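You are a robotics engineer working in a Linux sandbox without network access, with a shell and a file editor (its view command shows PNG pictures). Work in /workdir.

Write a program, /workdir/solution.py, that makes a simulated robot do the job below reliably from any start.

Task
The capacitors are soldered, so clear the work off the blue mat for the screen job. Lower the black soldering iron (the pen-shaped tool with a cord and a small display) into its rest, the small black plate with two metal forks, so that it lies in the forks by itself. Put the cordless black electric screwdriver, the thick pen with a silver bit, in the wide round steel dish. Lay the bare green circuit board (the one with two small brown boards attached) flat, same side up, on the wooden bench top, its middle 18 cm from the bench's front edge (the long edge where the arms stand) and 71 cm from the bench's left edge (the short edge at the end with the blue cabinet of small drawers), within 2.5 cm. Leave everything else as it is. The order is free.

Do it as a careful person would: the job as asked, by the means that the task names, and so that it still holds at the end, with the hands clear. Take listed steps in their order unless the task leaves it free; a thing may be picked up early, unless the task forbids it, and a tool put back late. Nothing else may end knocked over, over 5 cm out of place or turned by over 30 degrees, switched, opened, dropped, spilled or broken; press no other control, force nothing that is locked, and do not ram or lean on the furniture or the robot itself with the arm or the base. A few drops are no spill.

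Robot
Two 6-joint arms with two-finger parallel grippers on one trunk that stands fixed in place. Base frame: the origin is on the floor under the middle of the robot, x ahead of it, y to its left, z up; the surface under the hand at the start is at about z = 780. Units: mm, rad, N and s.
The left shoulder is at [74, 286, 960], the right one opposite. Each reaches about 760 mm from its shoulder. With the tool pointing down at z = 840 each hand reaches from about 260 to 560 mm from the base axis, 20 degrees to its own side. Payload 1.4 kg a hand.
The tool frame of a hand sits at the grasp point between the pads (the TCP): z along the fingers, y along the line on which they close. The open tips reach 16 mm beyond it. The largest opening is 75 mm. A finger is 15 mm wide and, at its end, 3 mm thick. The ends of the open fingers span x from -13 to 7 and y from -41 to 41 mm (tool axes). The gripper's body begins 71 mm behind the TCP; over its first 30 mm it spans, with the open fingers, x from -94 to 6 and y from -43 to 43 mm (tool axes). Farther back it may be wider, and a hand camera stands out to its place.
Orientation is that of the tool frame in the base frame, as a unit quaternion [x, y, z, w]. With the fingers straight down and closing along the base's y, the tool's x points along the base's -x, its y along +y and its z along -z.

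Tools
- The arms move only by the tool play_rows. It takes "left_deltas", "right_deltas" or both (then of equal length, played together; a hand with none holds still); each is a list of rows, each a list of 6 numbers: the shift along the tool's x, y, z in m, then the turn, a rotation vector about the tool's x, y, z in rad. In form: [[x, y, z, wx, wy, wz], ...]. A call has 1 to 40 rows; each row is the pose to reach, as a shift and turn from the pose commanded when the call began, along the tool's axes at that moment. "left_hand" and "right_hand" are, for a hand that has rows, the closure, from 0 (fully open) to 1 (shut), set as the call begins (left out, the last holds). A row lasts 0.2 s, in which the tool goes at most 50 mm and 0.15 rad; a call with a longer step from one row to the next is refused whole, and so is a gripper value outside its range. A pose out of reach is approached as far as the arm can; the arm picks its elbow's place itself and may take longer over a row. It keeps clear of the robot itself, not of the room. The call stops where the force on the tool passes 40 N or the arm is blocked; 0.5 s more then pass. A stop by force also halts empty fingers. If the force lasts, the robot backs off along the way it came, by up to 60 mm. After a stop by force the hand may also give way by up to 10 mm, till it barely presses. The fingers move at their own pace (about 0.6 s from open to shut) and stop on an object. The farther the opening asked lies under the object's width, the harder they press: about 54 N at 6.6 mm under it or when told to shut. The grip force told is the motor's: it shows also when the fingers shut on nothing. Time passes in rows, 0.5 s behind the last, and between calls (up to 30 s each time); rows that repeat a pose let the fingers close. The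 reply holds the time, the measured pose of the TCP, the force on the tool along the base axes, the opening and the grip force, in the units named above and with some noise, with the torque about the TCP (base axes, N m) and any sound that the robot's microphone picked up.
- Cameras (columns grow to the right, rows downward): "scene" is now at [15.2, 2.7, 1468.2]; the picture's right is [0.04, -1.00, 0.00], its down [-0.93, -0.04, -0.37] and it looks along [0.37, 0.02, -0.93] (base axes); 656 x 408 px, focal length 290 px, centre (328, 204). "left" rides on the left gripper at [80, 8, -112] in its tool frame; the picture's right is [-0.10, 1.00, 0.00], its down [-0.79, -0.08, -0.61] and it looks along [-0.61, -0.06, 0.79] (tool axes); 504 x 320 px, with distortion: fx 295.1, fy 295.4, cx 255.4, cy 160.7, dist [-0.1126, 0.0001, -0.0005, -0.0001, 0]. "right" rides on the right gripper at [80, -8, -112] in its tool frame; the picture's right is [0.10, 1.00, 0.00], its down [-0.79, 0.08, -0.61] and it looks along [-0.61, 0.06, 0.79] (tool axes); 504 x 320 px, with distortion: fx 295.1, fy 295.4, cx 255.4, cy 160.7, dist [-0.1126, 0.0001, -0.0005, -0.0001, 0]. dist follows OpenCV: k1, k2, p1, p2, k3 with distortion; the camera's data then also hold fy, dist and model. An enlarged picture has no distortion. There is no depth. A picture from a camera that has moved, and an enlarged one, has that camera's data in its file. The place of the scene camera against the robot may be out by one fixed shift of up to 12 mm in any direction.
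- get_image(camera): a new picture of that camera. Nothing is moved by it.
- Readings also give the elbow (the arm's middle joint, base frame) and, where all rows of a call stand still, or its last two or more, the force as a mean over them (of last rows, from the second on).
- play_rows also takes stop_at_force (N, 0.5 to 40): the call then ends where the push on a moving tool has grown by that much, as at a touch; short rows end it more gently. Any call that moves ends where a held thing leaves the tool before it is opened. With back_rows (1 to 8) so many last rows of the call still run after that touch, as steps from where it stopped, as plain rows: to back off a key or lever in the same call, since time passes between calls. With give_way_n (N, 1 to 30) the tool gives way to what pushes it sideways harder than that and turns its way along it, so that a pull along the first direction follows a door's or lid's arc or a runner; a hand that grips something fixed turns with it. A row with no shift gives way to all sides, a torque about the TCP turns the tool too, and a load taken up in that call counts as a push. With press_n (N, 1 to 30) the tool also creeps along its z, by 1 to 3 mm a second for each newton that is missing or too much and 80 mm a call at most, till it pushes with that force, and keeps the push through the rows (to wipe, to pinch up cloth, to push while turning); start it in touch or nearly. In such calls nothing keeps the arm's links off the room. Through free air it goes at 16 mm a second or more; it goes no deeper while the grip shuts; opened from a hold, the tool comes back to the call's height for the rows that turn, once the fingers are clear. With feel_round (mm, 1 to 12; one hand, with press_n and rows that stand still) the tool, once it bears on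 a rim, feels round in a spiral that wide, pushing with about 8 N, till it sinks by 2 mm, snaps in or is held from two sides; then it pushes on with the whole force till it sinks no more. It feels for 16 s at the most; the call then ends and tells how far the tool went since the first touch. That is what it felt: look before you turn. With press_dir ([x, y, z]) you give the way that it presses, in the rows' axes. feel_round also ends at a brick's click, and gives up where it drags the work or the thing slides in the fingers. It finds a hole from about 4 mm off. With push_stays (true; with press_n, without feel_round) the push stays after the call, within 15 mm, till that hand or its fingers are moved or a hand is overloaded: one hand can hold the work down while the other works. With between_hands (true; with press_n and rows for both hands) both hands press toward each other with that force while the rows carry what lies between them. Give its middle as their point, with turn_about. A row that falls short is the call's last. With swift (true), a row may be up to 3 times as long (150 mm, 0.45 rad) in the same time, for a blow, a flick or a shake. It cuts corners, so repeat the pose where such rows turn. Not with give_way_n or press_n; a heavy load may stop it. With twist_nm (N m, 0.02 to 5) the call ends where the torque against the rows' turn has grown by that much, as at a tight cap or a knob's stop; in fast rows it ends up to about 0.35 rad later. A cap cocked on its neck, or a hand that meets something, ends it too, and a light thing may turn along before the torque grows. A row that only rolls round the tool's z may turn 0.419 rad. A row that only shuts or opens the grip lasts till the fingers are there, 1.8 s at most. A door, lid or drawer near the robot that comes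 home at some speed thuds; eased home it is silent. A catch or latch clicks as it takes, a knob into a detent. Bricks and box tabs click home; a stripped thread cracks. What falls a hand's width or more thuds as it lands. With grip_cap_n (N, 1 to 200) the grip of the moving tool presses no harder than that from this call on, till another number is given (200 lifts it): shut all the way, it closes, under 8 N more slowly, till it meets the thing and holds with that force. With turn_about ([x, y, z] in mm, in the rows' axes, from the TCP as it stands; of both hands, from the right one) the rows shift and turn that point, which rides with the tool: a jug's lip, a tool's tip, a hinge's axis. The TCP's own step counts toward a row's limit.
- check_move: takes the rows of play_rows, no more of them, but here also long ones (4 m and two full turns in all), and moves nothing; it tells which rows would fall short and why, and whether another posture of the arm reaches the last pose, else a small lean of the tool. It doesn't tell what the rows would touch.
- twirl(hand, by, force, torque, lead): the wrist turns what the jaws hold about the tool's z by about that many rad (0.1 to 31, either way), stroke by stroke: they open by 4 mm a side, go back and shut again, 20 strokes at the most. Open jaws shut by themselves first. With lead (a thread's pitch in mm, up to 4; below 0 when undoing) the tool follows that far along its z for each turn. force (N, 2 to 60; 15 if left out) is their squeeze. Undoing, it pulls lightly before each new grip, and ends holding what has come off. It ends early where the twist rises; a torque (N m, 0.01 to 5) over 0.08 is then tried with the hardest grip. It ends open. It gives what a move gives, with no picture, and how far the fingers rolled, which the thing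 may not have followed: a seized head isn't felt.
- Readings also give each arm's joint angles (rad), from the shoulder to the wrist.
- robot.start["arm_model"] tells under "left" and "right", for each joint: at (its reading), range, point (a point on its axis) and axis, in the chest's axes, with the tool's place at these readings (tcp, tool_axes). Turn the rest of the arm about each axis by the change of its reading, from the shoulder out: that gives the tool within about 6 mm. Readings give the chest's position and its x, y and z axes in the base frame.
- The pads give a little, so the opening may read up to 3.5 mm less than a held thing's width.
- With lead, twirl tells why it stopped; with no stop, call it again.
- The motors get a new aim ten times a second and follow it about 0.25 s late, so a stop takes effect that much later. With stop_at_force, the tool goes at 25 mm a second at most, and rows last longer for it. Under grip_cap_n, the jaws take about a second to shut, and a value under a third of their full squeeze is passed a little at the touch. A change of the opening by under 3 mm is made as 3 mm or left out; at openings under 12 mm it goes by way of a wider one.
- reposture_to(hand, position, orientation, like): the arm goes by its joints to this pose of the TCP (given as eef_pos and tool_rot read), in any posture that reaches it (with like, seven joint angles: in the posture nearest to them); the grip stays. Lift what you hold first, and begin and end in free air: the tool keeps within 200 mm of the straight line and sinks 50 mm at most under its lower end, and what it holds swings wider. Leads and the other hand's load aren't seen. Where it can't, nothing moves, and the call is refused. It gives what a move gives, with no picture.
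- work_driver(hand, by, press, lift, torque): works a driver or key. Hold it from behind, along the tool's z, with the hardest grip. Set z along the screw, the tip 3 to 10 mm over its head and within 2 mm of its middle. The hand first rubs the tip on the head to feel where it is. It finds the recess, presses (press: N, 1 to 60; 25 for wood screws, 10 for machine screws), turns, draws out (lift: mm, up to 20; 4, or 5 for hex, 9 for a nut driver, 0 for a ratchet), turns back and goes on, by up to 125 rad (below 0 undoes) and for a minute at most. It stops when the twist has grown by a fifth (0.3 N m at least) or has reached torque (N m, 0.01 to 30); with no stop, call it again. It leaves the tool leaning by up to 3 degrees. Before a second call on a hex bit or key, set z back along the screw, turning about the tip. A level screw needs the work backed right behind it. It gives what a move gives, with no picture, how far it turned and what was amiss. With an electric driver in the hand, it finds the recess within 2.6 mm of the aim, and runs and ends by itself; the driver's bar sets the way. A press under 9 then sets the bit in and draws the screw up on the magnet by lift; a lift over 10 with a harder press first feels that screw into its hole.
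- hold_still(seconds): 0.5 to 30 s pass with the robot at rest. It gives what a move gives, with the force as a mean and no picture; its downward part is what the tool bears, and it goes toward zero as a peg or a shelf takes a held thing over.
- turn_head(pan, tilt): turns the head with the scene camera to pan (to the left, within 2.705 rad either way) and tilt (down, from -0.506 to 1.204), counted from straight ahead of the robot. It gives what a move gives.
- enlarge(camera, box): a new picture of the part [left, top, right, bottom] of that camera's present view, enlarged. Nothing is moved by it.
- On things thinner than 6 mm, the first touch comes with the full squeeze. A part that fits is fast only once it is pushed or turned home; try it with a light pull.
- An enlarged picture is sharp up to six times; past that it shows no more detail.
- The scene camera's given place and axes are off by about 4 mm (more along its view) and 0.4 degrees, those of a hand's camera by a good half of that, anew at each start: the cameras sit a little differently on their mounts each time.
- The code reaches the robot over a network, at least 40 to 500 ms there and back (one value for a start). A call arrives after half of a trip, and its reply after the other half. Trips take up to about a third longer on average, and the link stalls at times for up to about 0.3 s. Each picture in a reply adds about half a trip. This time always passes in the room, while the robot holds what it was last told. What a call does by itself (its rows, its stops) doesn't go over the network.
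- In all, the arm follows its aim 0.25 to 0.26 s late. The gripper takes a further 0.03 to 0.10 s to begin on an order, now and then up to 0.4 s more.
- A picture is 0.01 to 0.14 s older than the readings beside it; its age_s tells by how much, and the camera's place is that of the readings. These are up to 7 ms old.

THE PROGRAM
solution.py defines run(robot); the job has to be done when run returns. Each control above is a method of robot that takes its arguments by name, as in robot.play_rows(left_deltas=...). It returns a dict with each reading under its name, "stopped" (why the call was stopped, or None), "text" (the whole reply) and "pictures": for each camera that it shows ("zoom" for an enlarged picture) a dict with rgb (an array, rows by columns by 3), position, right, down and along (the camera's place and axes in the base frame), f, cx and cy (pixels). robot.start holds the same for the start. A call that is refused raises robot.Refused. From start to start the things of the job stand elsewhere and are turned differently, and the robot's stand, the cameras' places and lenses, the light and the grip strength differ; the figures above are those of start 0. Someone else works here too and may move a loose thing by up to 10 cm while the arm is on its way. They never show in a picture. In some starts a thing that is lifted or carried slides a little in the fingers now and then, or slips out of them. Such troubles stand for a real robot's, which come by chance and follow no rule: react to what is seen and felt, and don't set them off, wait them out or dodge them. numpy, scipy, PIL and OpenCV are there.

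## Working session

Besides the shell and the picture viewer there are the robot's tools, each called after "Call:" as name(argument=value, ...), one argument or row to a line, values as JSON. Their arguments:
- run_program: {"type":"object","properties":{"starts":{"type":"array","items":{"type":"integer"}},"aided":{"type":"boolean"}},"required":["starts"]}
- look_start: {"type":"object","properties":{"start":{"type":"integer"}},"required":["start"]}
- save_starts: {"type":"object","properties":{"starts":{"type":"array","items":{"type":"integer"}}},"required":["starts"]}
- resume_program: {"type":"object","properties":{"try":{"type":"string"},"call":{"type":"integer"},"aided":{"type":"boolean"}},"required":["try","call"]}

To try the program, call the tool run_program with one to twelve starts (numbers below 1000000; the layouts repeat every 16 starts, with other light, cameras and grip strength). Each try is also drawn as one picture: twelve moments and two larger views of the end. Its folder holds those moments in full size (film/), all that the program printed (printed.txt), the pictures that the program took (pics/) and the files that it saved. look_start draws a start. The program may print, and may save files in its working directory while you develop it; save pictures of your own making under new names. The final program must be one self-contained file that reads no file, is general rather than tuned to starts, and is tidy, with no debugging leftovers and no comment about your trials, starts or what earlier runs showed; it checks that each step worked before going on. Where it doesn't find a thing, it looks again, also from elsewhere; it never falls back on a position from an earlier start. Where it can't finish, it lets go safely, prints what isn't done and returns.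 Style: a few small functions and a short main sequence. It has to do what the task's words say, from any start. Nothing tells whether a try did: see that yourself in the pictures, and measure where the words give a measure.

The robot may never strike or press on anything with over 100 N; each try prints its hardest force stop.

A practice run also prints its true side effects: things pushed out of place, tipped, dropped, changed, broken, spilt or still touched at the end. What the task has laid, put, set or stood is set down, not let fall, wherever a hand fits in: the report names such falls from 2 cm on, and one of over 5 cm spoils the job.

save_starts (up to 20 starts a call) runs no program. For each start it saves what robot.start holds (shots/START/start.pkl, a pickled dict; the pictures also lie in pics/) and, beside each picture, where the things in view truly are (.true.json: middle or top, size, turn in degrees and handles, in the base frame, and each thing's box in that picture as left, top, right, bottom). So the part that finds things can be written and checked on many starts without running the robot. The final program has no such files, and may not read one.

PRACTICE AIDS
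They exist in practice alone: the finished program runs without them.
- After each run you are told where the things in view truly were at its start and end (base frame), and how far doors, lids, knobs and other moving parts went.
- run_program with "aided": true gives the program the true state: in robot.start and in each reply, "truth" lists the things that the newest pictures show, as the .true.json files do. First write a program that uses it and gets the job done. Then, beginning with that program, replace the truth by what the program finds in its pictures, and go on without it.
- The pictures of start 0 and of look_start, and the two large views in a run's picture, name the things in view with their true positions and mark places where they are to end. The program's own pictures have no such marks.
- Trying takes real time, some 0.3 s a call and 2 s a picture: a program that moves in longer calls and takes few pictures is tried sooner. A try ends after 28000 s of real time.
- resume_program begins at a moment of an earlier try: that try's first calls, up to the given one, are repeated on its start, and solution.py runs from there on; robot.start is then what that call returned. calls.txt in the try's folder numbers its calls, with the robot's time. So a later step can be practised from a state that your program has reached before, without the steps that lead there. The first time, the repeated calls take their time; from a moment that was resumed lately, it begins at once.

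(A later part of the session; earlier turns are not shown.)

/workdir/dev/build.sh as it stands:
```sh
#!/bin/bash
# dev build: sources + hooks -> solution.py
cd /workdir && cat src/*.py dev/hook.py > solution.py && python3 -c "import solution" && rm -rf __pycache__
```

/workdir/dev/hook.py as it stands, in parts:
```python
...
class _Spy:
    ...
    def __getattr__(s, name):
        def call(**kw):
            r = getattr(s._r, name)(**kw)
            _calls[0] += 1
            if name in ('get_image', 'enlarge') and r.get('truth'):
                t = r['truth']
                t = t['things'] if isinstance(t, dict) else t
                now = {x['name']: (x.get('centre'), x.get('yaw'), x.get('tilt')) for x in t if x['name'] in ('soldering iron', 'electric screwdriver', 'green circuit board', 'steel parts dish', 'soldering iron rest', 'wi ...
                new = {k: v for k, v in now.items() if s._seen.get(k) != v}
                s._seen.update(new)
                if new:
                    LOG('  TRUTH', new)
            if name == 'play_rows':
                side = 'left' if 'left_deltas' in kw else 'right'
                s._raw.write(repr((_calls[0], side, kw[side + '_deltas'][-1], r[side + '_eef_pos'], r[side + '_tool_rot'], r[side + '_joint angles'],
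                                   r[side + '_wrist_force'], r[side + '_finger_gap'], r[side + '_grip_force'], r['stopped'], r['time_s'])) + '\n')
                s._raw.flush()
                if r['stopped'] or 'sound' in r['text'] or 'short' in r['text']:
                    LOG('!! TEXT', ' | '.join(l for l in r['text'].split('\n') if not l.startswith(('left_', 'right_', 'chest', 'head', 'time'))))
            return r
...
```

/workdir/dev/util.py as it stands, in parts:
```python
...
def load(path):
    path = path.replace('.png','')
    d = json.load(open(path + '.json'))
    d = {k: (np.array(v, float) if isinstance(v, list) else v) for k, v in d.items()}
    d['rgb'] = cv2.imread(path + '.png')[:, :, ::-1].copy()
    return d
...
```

```bash
cd /workdir; python3 dev/sum.py runs/026_*; grep -v "match\|check\|  edge\|find \|seated" runs/026_start64/log.txt | awk '$1<=215' | grep -v "step" | cut -c1-200 | head -90
```

```text
026_start54 nomatch0.10 
  [lay] 17 R0.36/0/40/0>-55 fit.82 0/37/0 nomatch0.24 nomatch0.21 fit.82 dn0.8 hand[-0,1,1,-1,0,0].88 put-1.36 
  [lower] 65 R0.36/180/25/-8>-90 fit.92 180/37/0 fit.90 dn-3.4 hand[0,-0,-1,-0,-0,0].32 holder.81 put-1.58 
  [put] 114 R0.36/180/22/0>-135 fit.60 180/22/0 fit.71 dn2.5 hand[-0,-0,1,-0,1,0].82 holder.95 put-3.82 roll5/11.87 roll5/11.87
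026_start64 
  [lay] 17 R0.36/0/34/0>-55 fit.83 0/31/0 fit.83 dn0.1 TROUBLE(slip) 
  [lay] 56 L0.36/0/10/0>-53 fit.90 0/10/0 fit.90 dn0.9 TROUBLE(slip) 
  [lay] 91 L0.36/0/10/0>-47 fit.89 0/10/0 fit.94 dn0.5 TROUBLE(slip) 
  [lay] 126 L0.36/0/10/0>-47 fit.94 0/10/0 fit.94 dn1.1 hand[0,-1,1,-0,-0,0].98 TROUBLE(slip) 
  [lay] 166 L0.36/0/10/0>-51 fit.93 0/10/0 fit.96 dn-1.2 hand[-0,2,-1,-1,0,0].95 put-0.02 
  [lower] 214 R0.36/180/25/0>-90 nomatch0.35 nomatch0.34 fit.65 180/25/0 nomatch0.33 nomatch0.32 fit.90 dn-1.7 hand[0,0,-1,0,-0,-0].41 holder.81 put2.56 
  [put] 259 R0.36/180/10/0>-135 fit.57 180/10/0 fit.64 dn2.5 hand[-0,-0,1,-0,0,-0].85 holder.00 put-3.62 roll0/10.61 roll0/10.61
026_start65 
  [lay] 17 L0.36/0/25/0>-54 fit.90 0/28/0 fit.90 dn0.4 hand[-0,0,-1,0,0,-0].88 put-0.21 
  [lower] 64 R0.36/180/28/0>-89 fit.70 180/25/0 fit.91 dn-0.0 hand[0,-0,-1,0,-1,-0].76 holder.78 put-0.92 
  [put] 113 R0.36/180/16/0>-134 fit.57 x x 121 R0.36/180/19/0>-119 fit.64 dn1.2 hand[0,-0,0,0,-1,-0].57 holder.81 put-0.83 roll0/13.20 roll0/13.20
026_start69 
  [lay] 17 L0.36/0/16/0>-55 fit.90 0/16/0 fit.95 dn-0.9 hand[-0,1,-2,-0,0,-0].98 put-0.87 
  [lower] 64 R0.36/180/34/0>-90 fit.64 180/37/0 fit.93 dn0.3 hand[0,-0,-0,0,-0,-0].39 holder.95 put-0.94 
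  [put] 111 R0.36/180/22/0>-134 fit.55 180/22/0 fit.55 dn1.6 hand[-0,0,0,0,0,-0].87 holder.96 put-0.38 roll0/10.05 roll0/10.05
026_start70 nomatch0.08 
  [lay] 17 R0.36/0/40/0>-55 nomatch0.34 nomatch0.34 fit.76 0/40/0 nomatch0.25 nomatch0.25 fit.84 dn0.8 hand[-0,0,0,0,0,0].86 put-0.63 
  [lay] 65 L0.36/0/10/0>-55 fit.96 0/10/0 fit.96 dn0.9 hand[-0,-0,-1,0,0,-0].98 put-0.23 
  [lower] 112 R0.36/180/25/-8>-90 fit.93 180/34/0 fit.83 dn0.3 hand[0,-0,-1,0,-1,-0].65 holder.55 put-3.68 
  [put] 159 R0.36/180/22/0>-134 fit.57 180/22/0 fit.68 dn2.5 hand[-0,0,1,-0,0,-0].90 holder.94 put-5.04 roll5/11.11 roll5/11.11
026_start74 nomatch0.06 
  [lay] 17 L0.36/0/22/0>-55 fit.84 0/22/0 fit.87 dn0.5 hand[-0,1,-2,-0,0,-0].95 put-0.13 
  [lower] 65 R0.36/180/31/0>-90 fit.61 180/31/0 fit.91 dn0.3 hand[0,-0,-1,0,-0,-0].82 holder.87 put0.46 
  [put] 113 R0.36/180/19/0>-134 fit.60 x x 121 R0.36/180/19/0>-119 fit.65 dn1.5 hand[-0,-0,1,0,-0,-0].48 holder.78 put-0.07 roll0/12.36 roll0/12.36
026_start77 
  [lay] 17 R0.36/0/34/0>-55 fit.82 0/34/0 fit.86 dn0.7 hand[-0,0,-1,-0,0,0].85 put-1.68 
  [lower] 66 R0.36/180/25/0>-90 fit.65 180/25/0 fit.90 dn-1.4 hand[1,0,-2,0,-1,-0].79 holder.89 put0.43 
  [put] 113 R0.36/180/13/0>-134 fit.57 180/13/0 fit.57 dn2.3 hand[-0,0,1,-0,0,-0].89 holder.97 put-1.03 roll0/11.84 roll0/11.84
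026_start79 nomatch-0.03 nomatch0.22 
  [lay] 17 R0.36/0/34/0>-55 fit.85 0/37/0 nomatch0.22 nomatch0.19 fit.81 dn1.1 hand[-0,1,2,-1,0,0].80 put-0.41 
  [lower] 65 R0.36/180/25/0>-90 fit.65 180/25/0 fit.92 dn-0.9 TROUBLE(slip) 
  [lower] 102 R0.36/180/25/0>-90 fit.66 180/25/0 fit.91 dn-2.6 hand[0,-0,-1,0,-2,-0].86 holder.78 put-0.76 
  [put] 151 R0.36/180/16/0>-135 fit.54 180/16/0 fit.56 dn1.8 hand[0,-0,0,0,-1,-0].85 holder.00 put-1.15 roll0/12.32 roll0/12.32
  3   TRUTH {'soldering iron': ([519.0, -100.0, 797.0], -89.0, 10), 'electric screwdriver': ([552.0, -124.0, 790.0], -135.0, 0), 'steel parts dish': ([344.0, -48.0, 801.0], 120.0, 0), 'green circuit b
  3 fingers right [-5.3  1.9  3.8] 0.99
  6 fingers left [-0.5 -0.9 -2.1] 1.00
 12 mat [620.6  -6.1 786.4] [ 0.1 -0.1] 0.85
 12   locate right [ -3.1 -11.6   1.8  -2.1   3.4   2.6]
 12   locate left [ -1.2 -11.    1.8   0.6  -2.3   0.3]
 12 JOB lay the circuit board on the bench
 15 spot [358.7 130.9] [ 174.4 -400.   180.9  398. ] [436.  841.4 758.  836.7]
 17 choose right 0.36 0 34 0 [358.7 130.9 785. ] -55.77
 20   grip 37 -> 36.10
 21   locate right [ 8.2 -7.8  0.2 -1.6  0.7 -0.1]
 21 refit [555.9  27.4 787. ] -55.56 -0.00 0.83
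 23 choose right 0.36 0 31 0 [358.7 130.9 785. ] -55.56
 27   locate right [-1.6 -0.6 -1.4 -0.2 -0.4  0. ]
 27 refit [556.  27. 787.] -55.59 -0.00 0.83
 34 down 0.07
 37   grip 0 -> 22.00
 40 !! TEXT right joints allow a turn about the tool's z of: [1.745, -2.443] | stopped in row 8 (right hand): the held thing left the tool; the commanded pose is now the measured one
 42   grip 37 -> 37.00
 46   TRUTH {'green circuit board': ([475.0, 78.0, 790.0], -51.0, 4)}
 48 TROUBLE the move was stopped (stopped in row 8 (right hand): the held thing left the tool; the commanded pose is now the measured one)
 54 JOB lay the circuit board on the bench
 56 choose left 0.36 0 10 0 [358.7 130.9 785. ] -53.15
 59   grip 37 -> 36.00
 60   locate left [-0.5  1.3 -1.5  0.2  0.2  0.1]
 60 refit [472.8  69.7 787. ] -52.37 0.00 0.90
 62 choose left 0.36 0 10 0 [358.7 130.9 785. ] -52.37
 66   locate left [-1.1 -1.2  1.4 -0.3  0.4 -0.3]
 66 refit [472.6  69.9 787. ] -52.18 0.00 0.90
 70 down 0.91
 71   TRUTH {'green circuit board': ([475.0, 78.0, 790.0], -51.0, 3)}
 73   grip 0 -> 22.30
 75 !! TEXT left joints allow a turn about the tool's z of: [3.316, -0.873] | stopped in row 4 (left hand): the held thing left the tool; the commanded pose is now the measured one
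 77   grip 37 -> 37.00
 81   TRUTH {'green circuit board': ([469.0, 82.0, 788.0], -47.0, 1)}
 83 TROUBLE the move was stopped (stopped in row 4 (left hand): the held thing left the tool; the commanded pose is now the measured one)
 89 JOB lay the circuit board on the bench
 91 choose left 0.36 0 10 0 [358.7 130.9 785. ] -47.97
 94   grip 37 -> 37.00
 95   locate left [ 1.1  0.8 -0.8  0.1 -0.2  0.3]
 95 refit [466.4  73.2 787. ] -47.99 0.00 0.89
 97 choose left 0.36 0 10 0 [358.7 130.9 785. ] -47.99
101   locate left [-1.2 -1.1  1.2 -0.1  0.2 -0.2]
101 refit [466.7  73.3 787. ] -47.93 0.00 0.94
106 down 0.48
109   grip 0 -> 22.30
110 !! TEXT left joints allow a turn about the tool's z of: [3.316, -0.873] | stopped in row 5 (left hand): the held thing left the tool; the commanded pose is now the measured one
112   grip 37 -> 37.00
116   TRUTH {'green circuit board': ([467.0, 84.0, 789.0], -47.0, 1)}
118 TROUBLE the move was stopped (stopped in row 5 (left hand): the held thing left the tool; the commanded pose is now the measured one)
124 JOB lay the circuit board on the bench
126 choose left 0.36 0 10 0 [358.7 130.9 785. ] -47.84
129   grip 37 -> 37.00
130   locate left [ 1.1  1.2 -0.8  0.1 -0.2  0.2]
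130 refit [464.4  75.6 787. ] -47.84 0.00 0.94
132 choose left 0.36 0 10 0 [358.7 130.9 785. ] -47.84
136   locate left [-1.  -1.6  0.6 -0.   0.1 -0.2]
136 refit [464.6  75.4 787. ] -47.72 0.00 0.94
142 down 1.15
145   grip 0 -> 22.30
149   TRUTH {'green circuit board': ([361.0, 137.0, 821.0], -47.0, 1)}
149   locate left [-0.3  1.3  1.4 -0.3 -0.2 -0.1]
149 in hand [ 0.  -1.   0.7 -0.2 -0.   0. ] 0.98
150 !! TEXT left joints allow a turn about the tool's z of: [3.316, -0.873] | stopped in row 4 (left hand): the held thing left the tool; the commanded pose is now the measured one
152   grip 37 -> 37.00
156   TRUTH {'green circuit board': ([373.0, 147.0, 787.0], -51.0, 0)}
158 TROUBLE the move was stopped (stopped in row 4 (left hand): the held thing left the tool; the commanded pose is now the measured one)
164 JOB lay the circuit board on the bench
166 choose left 0.36 0 10 0 [358.7 130.9 785. ] -51.63
169   grip 37 -> 37.00
170   locate left [ 1.4  0.5 -0.6  0.1 -0.1  0.4]
170 refit [370.2 138.5 787. ] -51.52 -0.00 0.93
172 choose left 0.36 0 10 0 [358.7 130.9 785. ] -51.52
176   locate left [-0.7 -0.9  0.4  0.  -0.1 -0.2]
176 refit [370.2 138.7 787. ] -51.49 -0.00 0.96
182 down -1.20
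183   TRUTH {'green circuit board': ([373.0, 146.0, 787.0], -51.0, 0)}
185   grip 0 -> 22.30
189   TRUTH {'green circuit board': ([364.0, 141.0, 819.0], -50.0, 0)}
189   locate left [ 0.6  1.4  0.1 -0.1  0.1  0.2]
189 in hand [-0.   1.6 -1.1 -0.6  0.   0. ] 0.95
197 put down: height -0.02
198   TRUTH {'green circuit board': ([361.0, 138.0, 787.0], -51.0, 0)}
200   grip 37 -> 37.30
204   TRUTH {'green circuit board': ([358.0, 143.0, 787.0], -50.0, 0)}
212 iron placed? [ 141.2 -131.    23.    69.7 -123.1   23. ]
212 JOB lower the soldering iron into its rest
214 choose right 0.36 180 25 0 [ 406.2 -210.9  812. ] -90.48
```

```bash
cd /workdir; grep -v "match\|check\|  edge\|seated" runs/026_start70/log.txt | awk '$1<=112' | cut -c1-170 | sed -n '7,75p'
```

```text
  6 fingers left [-2.  -2.2  1.9] 1.00
 12 mat [662.6 -11.  784. ] [-0.3 -0.6] 0.84
 12   locate right [ -3.6 -20.6   1.4  -4.    5.    3.3]
 12   locate left [-5.6 -6.6  1.3  0.5  1.6 -1.5]
 12 find circuit board [602.8  28.3 787. ] -55.11 0.95
 12 JOB lay the circuit board on the bench
 15 spot [394.1 127.7] [ 214.1 -400.   214.1  398. ] [452.  838.9 758.  836.6]
 15 find steel dish [299.1 -66.8 780. ] 1.67 1.00
 15 find iron's rest [ 454.3 -229.5  780. ] 90.01 0.94
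 17 choose right 0.36 0 40 0 [394.1 127.7 785. ] -55.11
 18     step [ 350. -320. 1000.] miss [ 1.6  1.6 -1.5  0.5 -0.2 -0.2] gap 74.90 
 19     step [532.3   0.3 859.6] miss [-1.2 -1.4 -0.5 -0.1  0.6 -0.4] gap 74.90 
 20   grip 37 -> 37.10
 21 refit [602.6  31.5 787. ] -55.15 -0.00 0.76
 23 choose right 0.36 0 40 0 [394.1 127.7 785. ] -55.15
 24     step [552.6  17.9 841.4] miss [ 2.  -0.1  1.7  0.4 -0.4 -0.2] gap 37.10 
 25     step [564.3  26.  831.1] miss [ 0.8 -0.2  1.3  0.1 -0.3  0.1] gap 37.10 
 26     step [571.8  31.3 824.5] miss [ 0.9  0.6  0.2 -0.1 -0.1 -0.2] gap 37.10 
 27 refit [599.   29.4 787. ] -55.27 -0.00 0.84
 28     step [571.2  31.3 821. ] miss [-1.  -1.2 -1.8 -0.2  0.3 -0.1] gap 37.10 
 29     step [573.1  32.2 815.7] miss [ 0.6  1.2  1.4  0.1 -0.3  0.3] gap 37.10 
 30     step [575.9  34.3 812.3] miss [ 0.  -0.9  1.9  0.3 -0.3 -0.2] gap 37.10 
 31     step [577.8  35.7 810. ] miss [ 2.1  1.5  5.8  0.4 -0.6  0.2] gap 37.10 
 32     step [579.5  36.9 808.1] miss [ 0.8  0.8  1.2  0.2 -0.1 -0.2] gap 37.10 
 33     step [582.3  39.  804.6] miss [ 1.8 -0.2  1.4  0.3 -0.4 -0.1] gap 37.10 
 33 down 0.84
 35     step [584.7  38.4 805.4] miss [ 1.  -0.1  4.1 -0.  -0.  -0.2] gap 37.10 
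 36   grip 0 -> 22.00
 37     step [581.7  39.  827.7] miss [-1.6 -1.7 -7.1 -0.6  0.8  0.2] gap 22.00 
 38     step [578.4  38.9 840.6] miss [-1.1 -0.9 -5.9 -0.4  0.4 -0.2] gap 22.00 
 39     step [380.2 139.2 840.6] miss [-3.1 -2.5 -5.2 -1.   0.5  0.3] gap 22.00 
 40   TRUTH {'green circuit board': ([405.0, 131.0, 809.0], -55.0, 2)}
 40   locate right [ 5.4 15.2 -3.9 -1.6  0.9 -0.1]
 40 in hand [-0.   0.1  0.2  0.4  0.   0. ] 0.86
 41     step [380.2 139.2 829.5] miss [-1.1 -3.2 -3.5 -0.6  0.6 -0.3] gap 22.00 
 42     step [380.2 139.2 829.5] miss [-1.4 -2.  -2.7 -0.6  0.2  0.2] gap 22.00 
 43     step [379.  137.5 821.8] miss [-0.9 -0.8 -0.6 -0.3  0.3 -0.2] gap 22.00 
 44     step [379.2 137.9 816.3] miss [-1.  -1.9 -0.9 -0.5  0.1  0.1] gap 22.00 
 45     step [379.5 138.2 810.6] miss [-1.8 -2.1 -1.4 -0.5  0.5  0.1] gap 22.00 
 46     step [379.8 138.6 804.4] miss [ 0.4  0.8  2.9  0.3 -0.2  0.1] gap 22.00 
 47     step [379.9 138.8 802.3] miss [ 0.9  1.8  5.2  0.5 -0.2  0. ] gap 22.00 
 48     step [379.9 138.8 802.3] miss [ 1.   1.9  4.7  0.5 -0.4 -0.1] gap 22.00 
 48 put down: height -0.63
 49   TRUTH {'green circuit board': ([403.0, 122.0, 787.0], -55.0, 1)}
 50     step [381.6 140.2 806.2] miss [ 0.4  0.1  1.9 -0.  -0.1 -0.1] gap 22.00 
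 51   grip 37 -> 36.80
 52     step [378.2 137.6 813.4] miss [ 0.7  2.   0.5  0.2 -0.1  0.2] gap 36.80 
 53     step [368.7 130.9 827.2] miss [ 1.3  2.6  0.3  0.4 -0.2  0. ] gap 36.80 
 54     step [356.9 126.7 877.2] miss [ 0.8 -1.6 -0.5  0.1  0.1  0.1] gap 36.80 
 55   TRUTH {'green circuit board': ([403.0, 122.0, 787.0], -55.0, 0)}
 56     step [ 350. -320. 1000.] miss [-1.2  1.   5.5  0.2 -1.4  0.1] gap 36.80 
 57     step [ 150. -500. 1000.] miss [-1.3 -0.4  2.9 -0.8  0.1  0. ] gap 36.80 
 63 find circuit board [395.5 112.9 787. ] -55.22 0.96
 63 JOB lay the circuit board on the bench
 63 find steel dish [299.  -66.7 780. ] -1.71 1.00
 63 find iron's rest [ 454.2 -229.4  780. ] 90.00 0.91
 65 choose left 0.36 0 10 0 [394.1 127.7 785. ] -55.22
 66     step [ 350.  320. 1000.] miss [ 0.5 -0.2 -1.  -0.5 -0.2 -0.3] gap 74.90 
 67     step [362.2 111.  885.9] miss [-2.4  2.4 -3.2  0.5  0.7 -0.1] gap 74.90 
 68   grip 37 -> 36.80
 69   locate left [-1.   1.   1.4 -0.1  0.2  0.1]
 69 refit [395.6 112.4 787. ] -55.17 0.00 0.96
 71 choose left 0.36 0 10 0 [394.1 127.7 785. ] -55.17
 72     step [372.7 117.6 857.7] miss [ 0.2 -0.4  0.2  0.1 -0.1  0. ] gap 36.80 
 73     step [378.6 121.7 841.7] miss [ 1.1  0.6  0.6  0.2 -0.1  0.2] gap 36.80 
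 74     step [382.3 124.3 831.3] miss [ 0.  -0.6  0.3  0.3 -0.   0.1] gap 36.80 
 75   locate left [-0.1 -1.   0.9 -0.   0.3 -0.2]
 75 refit [395.6 112.3 787. ] -55.28 0.00 0.96
 76     step [383.5 125.1 826.5] miss [-0.9 -1.5 -0.2 -0.2  0.1  0.2] gap 36.80 
```

```bash
cd /workdir; grep -l "loosen" -r runs/026_* shots 2>/dev/null | head; ls runs/026_start54/pics | head -12; python3 - <<'E'
import json,glob
for f in glob.glob('runs/026_start54/pics/*.true.json')[:50]:
    t=json.load(open(f)); t=t['things'] if isinstance(t,dict) else t
    for x in t:
        if 'key' in x['name'] and 'tester' not in x['name']: print(f[-22:],x)
E
```

```text
000_left.json
000_left.png
000_right.json
000_right.png
000_scene.json
000_scene.png
004_right.json
004_right.png
008_left.json
008_left.png
010_scene.json
010_scene.png
```

```bash
cd /workdir; python3 - <<'E'
import json,glob
n=0
for f in glob.glob('shots/*/pics/*.true.json'):
    t=json.load(open(f)); t=t['things'] if isinstance(t,dict) else t
    for x in t:
        if 'key' in x['name'] and n<3: print(f,x); n+=1
E
python3 - <<'E'
p='/workdir/dev/hook.py'
s=open(p).read()
s=s.replace("""                new = {k: v""","""                now.update({x['name']: {k: v for k, v in x.items() if k not in ('name', 'centre', 'box', 'size', 'yaw', 'tilt')} for x in t if x['name'].startswith(('screwdriver', 'iron '))})
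                new = {k: v""")
open(p,'w').write(s)
E
grep -n "screwdriver'" dev/hook.py | cut -c1-200
```

```text
shots/3/pics/000_scene.true.json {'name': 'tester key', 'centre': [495.0, 316.0, 807.0], 'handles': [[495.0, 316.0, 809.0]], 'moves': 'slides', 'axis': [0.0, 0.0, -1.0], 'now': -0.0, 'shut_open': [0.0, 2.0]}
shots/3/pics/000_right.true.json {'name': 'tester key', 'centre': [495.0, 316.0, 807.0], 'handles': [[495.0, 316.0, 809.0]], 'moves': 'slides', 'axis': [0.0, 0.0, -1.0], 'now': -0.0, 'shut_open': [0.0, 2.0]}
shots/3/pics/000_left.true.json {'name': 'tester key', 'centre': [495.0, 316.0, 807.0], 'handles': [[495.0, 316.0, 809.0]], 'moves': 'slides', 'axis': [0.0, 0.0, -1.0], 'now': -0.0, 'shut_open': [0.0, 2.0], 'box': [425, 190, 435, 197]}
48:                now = {x['name']: (x.get('centre'), x.get('yaw'), x.get('tilt')) for x in t if x['name'] in ('soldering iron', 'electric screwdriver', 'green circuit board', 'steel parts dish', 'so
49:                now.update({x['name']: {k: v for k, v in x.items() if k not in ('name', 'centre', 'box', 'size', 'yaw', 'tilt')} for x in t if x['name'].startswith(('screwdriver', 'iron '))})
```

```bash
cd /workdir; python3 - <<'E'
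p='/workdir/dev/hook.py'
s=open(p).read()
s=s.replace("{k: v for k, v in x.items() if k not in ('name', 'centre', 'box', 'size', 'yaw', 'tilt')}","x.get('now')")
open(p,'w').write(s)
E
dev/build.sh
```

```text
(no output)
```

Call:
run_program(
  starts=[66,67,68,71,72,73,75,76,78,86,80,85],
  aided=true,
)

```text
start 66: the program ran to its end; ended at 281 s after 163 calls; force stops 0; side effects: none; picture: runs/027_start66/film.png
truly, at the start (base frame, mm): soldering iron middle [519.0, -50.0, 797.0], turned -89.0 degrees; soldering iron cradle top [410.0, -170.0, 806.0], turned -90.0 degrees; electric screwdriver middle [552.0, -74.0, 790.0], turned -135.0 degrees; steel parts dish middle [259.0, -62.0, 801.0], turned 135.0 degrees; green circuit board middle [560.0, 87.0, 789.0], turned -55.0 degrees; workbench front strip top [305.0, 50.0, 780.0], turned -90.0 degrees; soldering iron rest middle [410.0, -170.0, 802.0], turned -90.0 degrees; brown power board middle [491.0, 115.0, 792.0], turned to -0.0 degrees (shut -12.0, open 35.0); four-wire ribbon middle [508.0, 121.0, 788.0], turned to 0.0 degrees (shut -35.0, open 5.0); brown headphone board middle [520.0, 152.0, 786.0], turned to 0.0 degrees (shut -30.0, open 30.0); tester key middle [495.0, 316.0, 807.0], slid to -0.0 (shut 0.0, open 2.0); wire nippers middle [582.0, -105.0, 786.0], turned -90.0 degrees; volume wheel middle [591.0, 108.0, 790.0], turned to -0.0 degrees (shut 0.0, open 240.0); nippers handle middle [598.0, -141.0, 788.0], turned to -0.0 degrees (shut 0.0, open 21.0); tester spring contact middle [476.0, 365.0, 790.0], slid to -0.0 (shut 0.0, open 2.0); parts tester middle [514.0, 340.0, 793.0], turned -90.0 degrees
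truly, at the end (base frame, mm): soldering iron middle [411.0, -141.0, 812.0], turned -90.0 degrees; soldering iron cradle top [410.0, -170.0, 806.0], turned -90.0 degrees; electric screwdriver middle [275.0, -37.0, 821.0], turned -121.0 degrees; steel parts dish middle [259.0, -62.0, 801.0], turned 135.0 degrees; green circuit board middle [365.0, 188.0, 787.0], turned -55.0 degrees; workbench front strip top [305.0, 50.0, 780.0], turned -90.0 degrees; old 10 F capacitor c9 middle [274.0, 241.0, 789.0], turned -49.0 degrees; old 100 F capacitor c10 middle [302.0, 249.0, 785.0], turned -75.0 degrees; old 100 F capacitor c11 middle [304.0, 242.0, 785.0], turned -76.0 degrees; brown headphone board middle [327.0, 253.0, 784.0], turned to -0.2 degrees (shut -30.0, open 30.0); old 100 F capacitor c8 middle [290.0, 222.0, 792.0], turned -49.0 degrees; brown power board middle [297.0, 216.0, 790.0], turned to 0.0 degrees (shut -12.0, open 35.0); four-wire ribbon middle [315.0, 223.0, 786.0], turned to -2.3 degrees (shut -35.0, open 5.0); old 33 F capacitor c7 middle [300.0, 211.0, 790.0], turned -49.0 degrees; solder wire dispenser middle [476.0, 494.0, 788.0], turned -87.0 degrees; tweezers leg middle [463.0, 692.0, 783.0], turned to -0.0 degrees (shut 0.0, open 4.0)
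truly, parts that move: brown power board turns from -12 (shut) to 35 (open) degrees: -0 at the start, -0 to -0 on the way, 0 at the end; four-wire ribbon turns from -35 (shut) to 5 (open) degrees: 0 at the start, -2.3 to 0 on the way, -2.3 at the end; brown headphone board turns from -30 (shut) to 30 (open) degrees: 0 at the start, -0.2 to 0 on the way, -0.2 at the end; tester key slides from 0 (shut) to 2 (open) mm: -0 at the start, -0 to -0 on the way, -0 at the end; volume wheel turns from 0 (shut) to 240 (open) degrees: -0 at the start, -0 to -0 on the way, 0 at the end; nippers handle turns from 0 (shut) to 21 (open) degrees: -0 at the start, -0 to -0 on the way, -0 at the end; tester spring contact slides from 0 (shut) to 2 (open) mm: -0 at the start, -0 to -0 on the way, -0 at the end; handheld battery drawer slides from 0 (shut) to 58 (open) mm: 0.1 at the start, 0 to 0.1 on the way, 0 at the end

start 67: the program ran to its end; ended at 270 s after 161 calls; force stops 0; side effects: none; picture: runs/027_start67/film.png
truly, at the start (base frame, mm): soldering iron middle [519.0, -49.0, 797.0], turned -89.0 degrees; soldering iron cradle top [410.0, -170.0, 806.0], turned -90.0 degrees; electric screwdriver middle [552.0, -74.0, 790.0], turned -135.0 degrees; steel parts dish middle [323.0, -4.0, 801.0], turned -89.0 degrees; green circuit board middle [560.0, 87.0, 789.0], turned -55.0 degrees; workbench front strip top [305.0, 50.0, 780.0], turned -90.0 degrees; soldering iron rest middle [410.0, -170.0, 802.0], turned -90.0 degrees; brown power board middle [491.0, 115.0, 792.0], turned to -0.0 degrees (shut -12.0, open 35.0); four-wire ribbon middle [508.0, 121.0, 788.0], turned to 0.0 degrees (shut -35.0, open 5.0); brown headphone board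 middle [520.0, 152.0, 786.0], turned to 0.0 degrees (shut -30.0, open 30.0); tester key middle [495.0, 316.0, 807.0], slid to -0.0 (shut 0.0, open 2.0); wire nippers middle [582.0, -105.0, 786.0], turned -90.0 degrees; volume wheel middle [591.0, 108.0, 790.0], turned to -0.0 degrees (shut 0.0, open 240.0); nippers handle middle [598.0, -141.0, 788.0], turned to -0.0 degrees (shut 0.0, open 21.0); tester spring contact middle [476.0, 365.0, 790.0], slid to -0.0 (shut 0.0, open 2.0); parts tester middle [514.0, 340.0, 793.0], turned -90.0 degrees
truly, at the end (base frame, mm): soldering iron middle [411.0, -144.0, 812.0], turned -90.0 degrees; soldering iron cradle top [410.0, -170.0, 806.0], turned -90.0 degrees; electric screwdriver middle [343.0, 17.0, 821.0], turned -134.0 degrees; steel parts dish middle [323.0, -4.0, 801.0], turned -89.0 degrees; green circuit board middle [362.0, 189.0, 787.0], turned -55.0 degrees; workbench front strip top [305.0, 50.0, 780.0], turned -90.0 degrees; old 10 F capacitor c9 middle [270.0, 242.0, 789.0], turned -49.0 degrees; old 100 F capacitor c10 middle [299.0, 250.0, 785.0], turned -76.0 degrees; old 100 F capacitor c11 middle [301.0, 243.0, 785.0], turned -75.0 degrees; brown headphone board middle [324.0, 254.0, 784.0], turned to 0.4 degrees (shut -30.0, open 30.0); old 100 F capacitor c8 middle [287.0, 224.0, 792.0], turned -49.0 degrees; brown power board middle [293.0, 217.0, 790.0], turned to 0.0 degrees (shut -12.0, open 35.0); solder wire dispenser middle [476.0, 494.0, 788.0], turned -87.0 degrees; four-wire ribbon middle [311.0, 224.0, 786.0], turned to -2.3 degrees (shut -35.0, open 5.0); old 33 F capacitor c7 middle [297.0, 212.0, 790.0], turned -49.0 degrees; tweezers leg middle [463.0, 692.0, 783.0], turned to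 -0.0 degrees (shut 0.0, open 4.0)
truly, parts that move: brown power board turns from -12 (shut) to 35 (open) degrees: -0 at the start, -0 to -0 on the way, 0 at the end; four-wire ribbon turns from -35 (shut) to 5 (open) degrees: 0 at the start, -2.4 to 0 on the way, -2.3 at the end; brown headphone board turns from -30 (shut) to 30 (open) degrees: 0 at the start, 0 to 2.7 on the way, 0.4 at the end; tester key slides from 0 (shut) to 2 (open) mm: -0 at the start, -0 to -0 on the way, -0 at the end; volume wheel turns from 0 (shut) to 240 (open) degrees: -0 at the start, -0 to -0 on the way, 0 at the end; nippers handle turns from 0 (shut) to 21 (open) degrees: -0 at the start, -0 to -0 on the way, -0 at the end; tester spring contact slides from 0 (shut) to 2 (open) mm: -0 at the start, -0 to -0 on the way, -0 at the end; handheld battery drawer slides from 0 (shut) to 58 (open) mm: 0.1 at the start, 0.1 to 0.1 on the way, 0.1 at the end

start 68: the program ran to its end; ended at 269 s after 164 calls; force stops 0; side effects: none; picture: runs/027_start68/film.png
truly, at the start (base frame, mm): soldering iron middle [519.0, -50.0, 797.0], turned -89.0 degrees; soldering iron cradle top [410.0, -170.0, 806.0], turned -90.0 degrees; electric screwdriver middle [552.0, -74.0, 790.0], turned -135.0 degrees; steel parts dish middle [248.0, 18.0, 801.0], turned 108.0 degrees; green circuit board middle [560.0, 87.0, 789.0], turned -55.0 degrees; workbench front strip top [305.0, 50.0, 780.0], turned -90.0 degrees; soldering iron rest middle [410.0, -170.0, 802.0], turned -90.0 degrees; brown power board middle [491.0, 115.0, 792.0], turned to -0.0 degrees (shut -12.0, open 35.0); four-wire ribbon middle [508.0, 121.0, 788.0], turned to 0.0 degrees (shut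 -35.0, open 5.0); brown headphone board middle [520.0, 152.0, 786.0], turned to 0.0 degrees (shut -30.0, open 30.0); wire nippers middle [582.0, -105.0, 786.0], turned -90.0 degrees; nippers handle middle [598.0, -141.0, 788.0], turned to -0.0 degrees (shut 0.0, open 21.0); tester key middle [495.0, 316.0, 807.0], slid to -0.0 (shut 0.0, open 2.0); narrow sorting mat middle [610.0, -226.0, 782.0], turned -90.0 degrees; volume wheel middle [591.0, 108.0, 790.0], turned to -0.0 degrees (shut 0.0, open 240.0); tester spring contact middle [476.0, 365.0, 790.0], slid to -0.0 (shut 0.0, open 2.0)
truly, at the end (base frame, mm): soldering iron middle [411.0, -145.0, 812.0], turned -90.0 degrees; soldering iron cradle top [410.0, -170.0, 806.0], turned -90.0 degrees; electric screwdriver middle [264.0, 45.0, 821.0], turned -119.0 degrees; steel parts dish middle [248.0, 18.0, 801.0], turned 108.0 degrees; green circuit board middle [363.0, 191.0, 787.0], turned -55.0 degrees; workbench front strip top [305.0, 50.0, 780.0], turned -90.0 degrees; old 10 F capacitor c9 middle [272.0, 245.0, 789.0], turned -50.0 degrees; old 100 F capacitor c10 middle [303.0, 251.0, 785.0], turned -83.0 degrees; old 100 F capacitor c11 middle [306.0, 244.0, 785.0], turned -85.0 degrees; old 100 F capacitor c8 middle [288.0, 226.0, 792.0], turned -50.0 degrees; brown headphone board middle [328.0, 257.0, 784.0], turned to 9.0 degrees (shut -30.0, open 30.0); brown power board middle [295.0, 219.0, 790.0], turned to -0.1 degrees (shut -12.0, open 35.0); old 33 F capacitor c7 middle [298.0, 214.0, 790.0], turned -50.0 degrees; four-wire ribbon middle [314.0, 226.0, 786.0], turned to -6.5 degrees (shut -35.0, open 5.0); solder wire dispenser middle [476.0, 494.0, 788.0], turned -87.0 degrees; iron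 temperature key middle [411.0, -220.0, 817.0], slid to -0.0 (shut 0.0, open 1.0)
truly, parts that move: brown power board turns from -12 (shut) to 35 (open) degrees: -0 at the start, -0.1 to -0 on the way, -0.1 at the end; four-wire ribbon turns from -35 (shut) to 5 (open) degrees: 0 at the start, -6.5 to 0.1 on the way, -6.5 at the end; brown headphone board turns from -30 (shut) to 30 (open) degrees: 0 at the start, 0 to 9 on the way, 9 at the end; nippers handle turns from 0 (shut) to 21 (open) degrees: -0 at the start, -0 to -0 on the way, -0 at the end; tester key slides from 0 (shut) to 2 (open) mm: -0 at the start, -0 to -0 on the way, -0 at the end; volume wheel turns from 0 (shut) to 240 (open) degrees: -0 at the start, -0 to -0 on the way, 0 at the end; tester spring contact slides from 0 (shut) to 2 (open) mm: -0 at the start, -0 to -0 on the way, -0 at the end; handheld battery drawer slides from 0 (shut) to 58 (open) mm: 0.1 at the start, 0.1 to 0.1 on the way, 0.1 at the end

start 71: the program ran to its end; ended at 261 s after 162 calls; force stops 0; side effects: none; picture: runs/027_start71/film.png
truly, at the start (base frame, mm): soldering iron middle [519.0, 0.0, 797.0], turned -89.0 degrees; soldering iron cradle top [410.0, -120.0, 806.0], turned -90.0 degrees; electric screwdriver middle [552.0, -24.0, 790.0], turned -135.0 degrees; steel parts dish middle [261.0, -20.0, 801.0], turned 85.0 degrees; green circuit board middle [560.0, 137.0, 789.0], turned -55.0 degrees; workbench front strip top [305.0, 100.0, 780.0], turned -90.0 degrees; soldering iron rest middle [410.0, -120.0, 802.0], turned -90.0 degrees; brown power board middle [491.0, 165.0, 792.0], turned to -0.0 degrees (shut -12.0, open 35.0); four-wire ribbon middle [508.0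, 171.0, 788.0], turned to 0.0 degrees (shut -35.0, open 5.0); brown headphone board middle [520.0, 202.0, 786.0], turned to 0.0 degrees (shut -30.0, open 30.0); tester key middle [495.0, 366.0, 807.0], slid to -0.0 (shut 0.0, open 2.0); volume wheel middle [591.0, 158.0, 790.0], turned to -0.0 degrees (shut 0.0, open 240.0); wire nippers middle [582.0, -55.0, 786.0], turned -90.0 degrees; tester spring contact middle [476.0, 415.0, 790.0], slid to -0.0 (shut 0.0, open 2.0); large silicone mat middle [622.0, 104.0, 783.0], turned -90.0 degrees; parts tester middle [514.0, 390.0, 793.0], turned -90.0 degrees
truly, at the end (base frame, mm): soldering iron middle [411.0, -93.0, 812.0], turned -90.0 degrees; soldering iron cradle top [410.0, -120.0, 806.0], turned -90.0 degrees; electric screwdriver middle [280.0, 11.0, 822.0], turned -120.0 degrees; steel parts dish middle [261.0, -20.0, 801.0], turned 85.0 degrees; green circuit board middle [358.0, 234.0, 787.0], turned -55.0 degrees; workbench front strip top [305.0, 100.0, 780.0], turned -90.0 degrees; old 10 F capacitor c9 middle [267.0, 288.0, 789.0], turned -50.0 degrees; old 100 F capacitor c10 middle [293.0, 295.0, 783.0], turned -71.0 degrees; old 100 F capacitor c11 middle [296.0, 287.0, 783.0], turned -72.0 degrees; brown headphone board middle [319.0, 300.0, 784.0], turned to 2.6 degrees (shut -30.0, open 30.0); old 100 F capacitor c8 middle [283.0, 269.0, 792.0], turned -50.0 degrees; brown power board middle [290.0, 263.0, 790.0], turned to -0.0 degrees (shut -12.0, open 35.0); four-wire ribbon middle [307.0, 269.0, 786.0], turned to -0.8 degrees (shut -35.0, open 5.0); old 33 F capacitor c7 middle [293.0, 258.0, 790.0], turned -50.0 degrees; solder wire dispenser middle [476.0, 544.0, 788.0], turned -87.0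 degrees; old 100 F capacitor c5 middle [369.0, 245.0, 786.0], turned -55.0 degrees
truly, parts that move: brown power board turns from -12 (shut) to 35 (open) degrees: -0 at the start, -0 to -0 on the way, -0 at the end; four-wire ribbon turns from -35 (shut) to 5 (open) degrees: 0 at the start, -0.9 to 0 on the way, -0.8 at the end; brown headphone board turns from -30 (shut) to 30 (open) degrees: 0 at the start, 0 to 2.6 on the way, 2.6 at the end; tester key slides from 0 (shut) to 2 (open) mm: -0 at the start, -0 to -0 on the way, -0 at the end; volume wheel turns from 0 (shut) to 240 (open) degrees: -0 at the start, -0 to -0 on the way, 0 at the end; tester spring contact slides from 0 (shut) to 2 (open) mm: -0 at the start, -0 to -0 on the way, -0 at the end; handheld battery drawer slides from 0 (shut) to 58 (open) mm: 0.1 at the start, 0.1 to 0.1 on the way, 0.1 at the end; phone kickstand turns from 0 (shut) to 26 (open) degrees: 0 at the start, 0 to 0 on the way, 0 at the end

start 72: the program ran to its end; ended at 247 s after 168 calls; force stops 0; side effects: none; picture: runs/027_start72/film.png
truly, at the start (base frame, mm): soldering iron middle [519.0, 0.0, 797.0], turned -89.0 degrees; soldering iron cradle top [410.0, -120.0, 806.0], turned -90.0 degrees; electric screwdriver middle [552.0, -24.0, 790.0], turned -135.0 degrees; steel parts dish middle [251.0, -79.0, 801.0], turned -160.0 degrees; green circuit board middle [560.0, 137.0, 789.0], turned -55.0 degrees; workbench front strip top [305.0, 100.0, 780.0], turned -90.0 degrees; soldering iron rest middle [410.0, -120.0, 802.0], turned -90.0 degrees; brown power board middle [491.0, 165.0, 792.0], turned to -0.0 degrees (shut -12.0, open 35.0); four-wire ribbon middle [508.0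, 171.0, 788.0], turned to 0.0 degrees (shut -35.0, open 5.0); brown headphone board middle [520.0, 202.0, 786.0], turned to 0.0 degrees (shut -30.0, open 30.0); wire nippers middle [582.0, -55.0, 786.0], turned -90.0 degrees; nippers handle middle [598.0, -91.0, 788.0], turned to -0.0 degrees (shut 0.0, open 21.0); tester key middle [495.0, 366.0, 807.0], slid to -0.0 (shut 0.0, open 2.0); volume wheel middle [591.0, 158.0, 790.0], turned to -0.0 degrees (shut 0.0, open 240.0); narrow sorting mat middle [610.0, -176.0, 782.0], turned -90.0 degrees; tester spring contact middle [476.0, 415.0, 790.0], slid to -0.0 (shut 0.0, open 2.0)
truly, at the end (base frame, mm): soldering iron middle [409.0, -96.0, 812.0], turned -90.0 degrees; soldering iron cradle top [410.0, -120.0, 806.0], turned -90.0 degrees; electric screwdriver middle [257.0, -46.0, 822.0], turned -105.0 degrees; steel parts dish middle [251.0, -79.0, 801.0], turned -160.0 degrees; green circuit board middle [358.0, 242.0, 787.0], turned -54.0 degrees; workbench front strip top [305.0, 100.0, 780.0], turned -90.0 degrees; old 10 F capacitor c9 middle [265.0, 293.0, 789.0], turned -48.0 degrees; old 100 F capacitor c10 middle [293.0, 302.0, 784.0], turned -69.0 degrees; old 100 F capacitor c11 middle [295.0, 294.0, 784.0], turned -69.0 degrees; old 100 F capacitor c8 middle [282.0, 275.0, 792.0], turned -48.0 degrees; brown headphone board middle [318.0, 307.0, 784.0], turned to 2.5 degrees (shut -30.0, open 30.0); brown power board middle [288.0, 269.0, 790.0], turned to -0.0 degrees (shut -12.0, open 35.0); old 33 F capacitor c7 middle [292.0, 264.0, 790.0], turned -48.0 degrees; four-wire ribbon middle [307.0, 276.0, 786.0], turned to -2.8 degrees (shut -35.0, open 5.0); old 100 F capacitor c5 middle [368.0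, 253.0, 786.0], turned -51.0 degrees; old 10 F capacitor c4 middle [329.0, 221.0, 786.0], turned -54.0 degrees
truly, parts that move: brown power board turns from -12 (shut) to 35 (open) degrees: -0 at the start, -0 to -0 on the way, -0 at the end; four-wire ribbon turns from -35 (shut) to 5 (open) degrees: 0 at the start, -2.8 to 0.2 on the way, -2.8 at the end; brown headphone board turns from -30 (shut) to 30 (open) degrees: 0 at the start, -0.3 to 2.5 on the way, 2.5 at the end; nippers handle turns from 0 (shut) to 21 (open) degrees: -0 at the start, -0 to -0 on the way, -0 at the end; tester key slides from 0 (shut) to 2 (open) mm: -0 at the start, -0 to -0 on the way, -0 at the end; volume wheel turns from 0 (shut) to 240 (open) degrees: -0 at the start, -0 to -0 on the way, 0 at the end; tester spring contact slides from 0 (shut) to 2 (open) mm: -0 at the start, -0 to -0 on the way, -0 at the end; handheld battery drawer slides from 0 (shut) to 58 (open) mm: 0.1 at the start, 0 to 0.1 on the way, 0 at the end

start 73: the program ran to its end; ended at 240 s after 159 calls; force stops 0; side effects: none; picture: runs/027_start73/film.png
truly, at the start (base frame, mm): soldering iron middle [519.0, -50.0, 797.0], turned -89.0 degrees; soldering iron cradle top [410.0, -170.0, 806.0], turned -90.0 degrees; electric screwdriver middle [552.0, -74.0, 790.0], turned -135.0 degrees; steel parts dish middle [282.0, 16.0, 801.0], turned -95.0 degrees; green circuit board middle [560.0, 87.0, 789.0], turned -55.0 degrees; workbench front strip top [305.0, 50.0, 780.0], turned -90.0 degrees; soldering iron rest middle [410.0, -170.0, 802.0], turned -90.0 degrees; brown power board middle [491.0, 115.0, 792.0], turned to -0.0 degrees (shut -12.0, open 35.0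); four-wire ribbon middle [508.0, 121.0, 788.0], turned to 0.0 degrees (shut -35.0, open 5.0); brown headphone board middle [520.0, 152.0, 786.0], turned to 0.0 degrees (shut -30.0, open 30.0); tester key middle [495.0, 316.0, 807.0], slid to -0.0 (shut 0.0, open 2.0); wire nippers middle [582.0, -105.0, 786.0], turned -90.0 degrees; tester spring contact middle [476.0, 365.0, 790.0], slid to -0.0 (shut 0.0, open 2.0); volume wheel middle [591.0, 108.0, 790.0], turned to -0.0 degrees (shut 0.0, open 240.0); parts tester middle [514.0, 340.0, 793.0], turned -90.0 degrees; nippers handle middle [598.0, -141.0, 788.0], turned to -0.0 degrees (shut 0.0, open 21.0)
truly, at the end (base frame, mm): soldering iron middle [411.0, -144.0, 812.0], turned -91.0 degrees; soldering iron cradle top [410.0, -170.0, 806.0], turned -90.0 degrees; electric screwdriver middle [301.0, 35.0, 821.0], turned -135.0 degrees; steel parts dish middle [282.0, 16.0, 801.0], turned -95.0 degrees; green circuit board middle [361.0, 195.0, 787.0], turned -55.0 degrees; workbench front strip top [305.0, 50.0, 780.0], turned -90.0 degrees; old 10 F capacitor c9 middle [269.0, 248.0, 789.0], turned -49.0 degrees; old 100 F capacitor c10 middle [303.0, 253.0, 785.0], turned -81.0 degrees; old 100 F capacitor c11 middle [306.0, 246.0, 785.0], turned -80.0 degrees; brown headphone board middle [327.0, 261.0, 784.0], turned to 14.3 degrees (shut -30.0, open 30.0); old 100 F capacitor c8 middle [286.0, 229.0, 792.0], turned -49.0 degrees; brown power board middle [292.0, 223.0, 790.0], turned to 0.0 degrees (shut -12.0, open 35.0); four-wire ribbon middle [313.0, 230.0, 786.0], turned to -8.8 degrees (shut -35.0, open 5.0); old 33 F capacitor c7 middle [296.0, 218.0, 790.0], turned -49.0 degrees; solder wire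 dispenser middle [476.0, 494.0, 788.0], turned -87.0 degrees; iron temperature key middle [410.0, -219.0, 817.0], slid to -0.0 (shut 0.0, open 1.0)
truly, parts that move: brown power board turns from -12 (shut) to 35 (open) degrees: -0 at the start, -0 to -0 on the way, 0 at the end; four-wire ribbon turns from -35 (shut) to 5 (open) degrees: 0 at the start, -8.8 to 0 on the way, -8.8 at the end; brown headphone board turns from -30 (shut) to 30 (open) degrees: 0 at the start, 0 to 14.3 on the way, 14.3 at the end; tester key slides from 0 (shut) to 2 (open) mm: -0 at the start, -0 to -0 on the way, -0 at the end; tester spring contact slides from 0 (shut) to 2 (open) mm: -0 at the start, -0 to -0 on the way, -0 at the end; volume wheel turns from 0 (shut) to 240 (open) degrees: -0 at the start, -0 to -0 on the way, 0 at the end; nippers handle turns from 0 (shut) to 21 (open) degrees: -0 at the start, -0 to -0 on the way, -0 at the end; handheld battery drawer slides from 0 (shut) to 58 (open) mm: 0.1 at the start, 0.1 to 0.1 on the way, 0.1 at the end

start 75: the program ran to its end; ended at 239 s after 165 calls; force stops 0; side effects: none; picture: runs/027_start75/film.png
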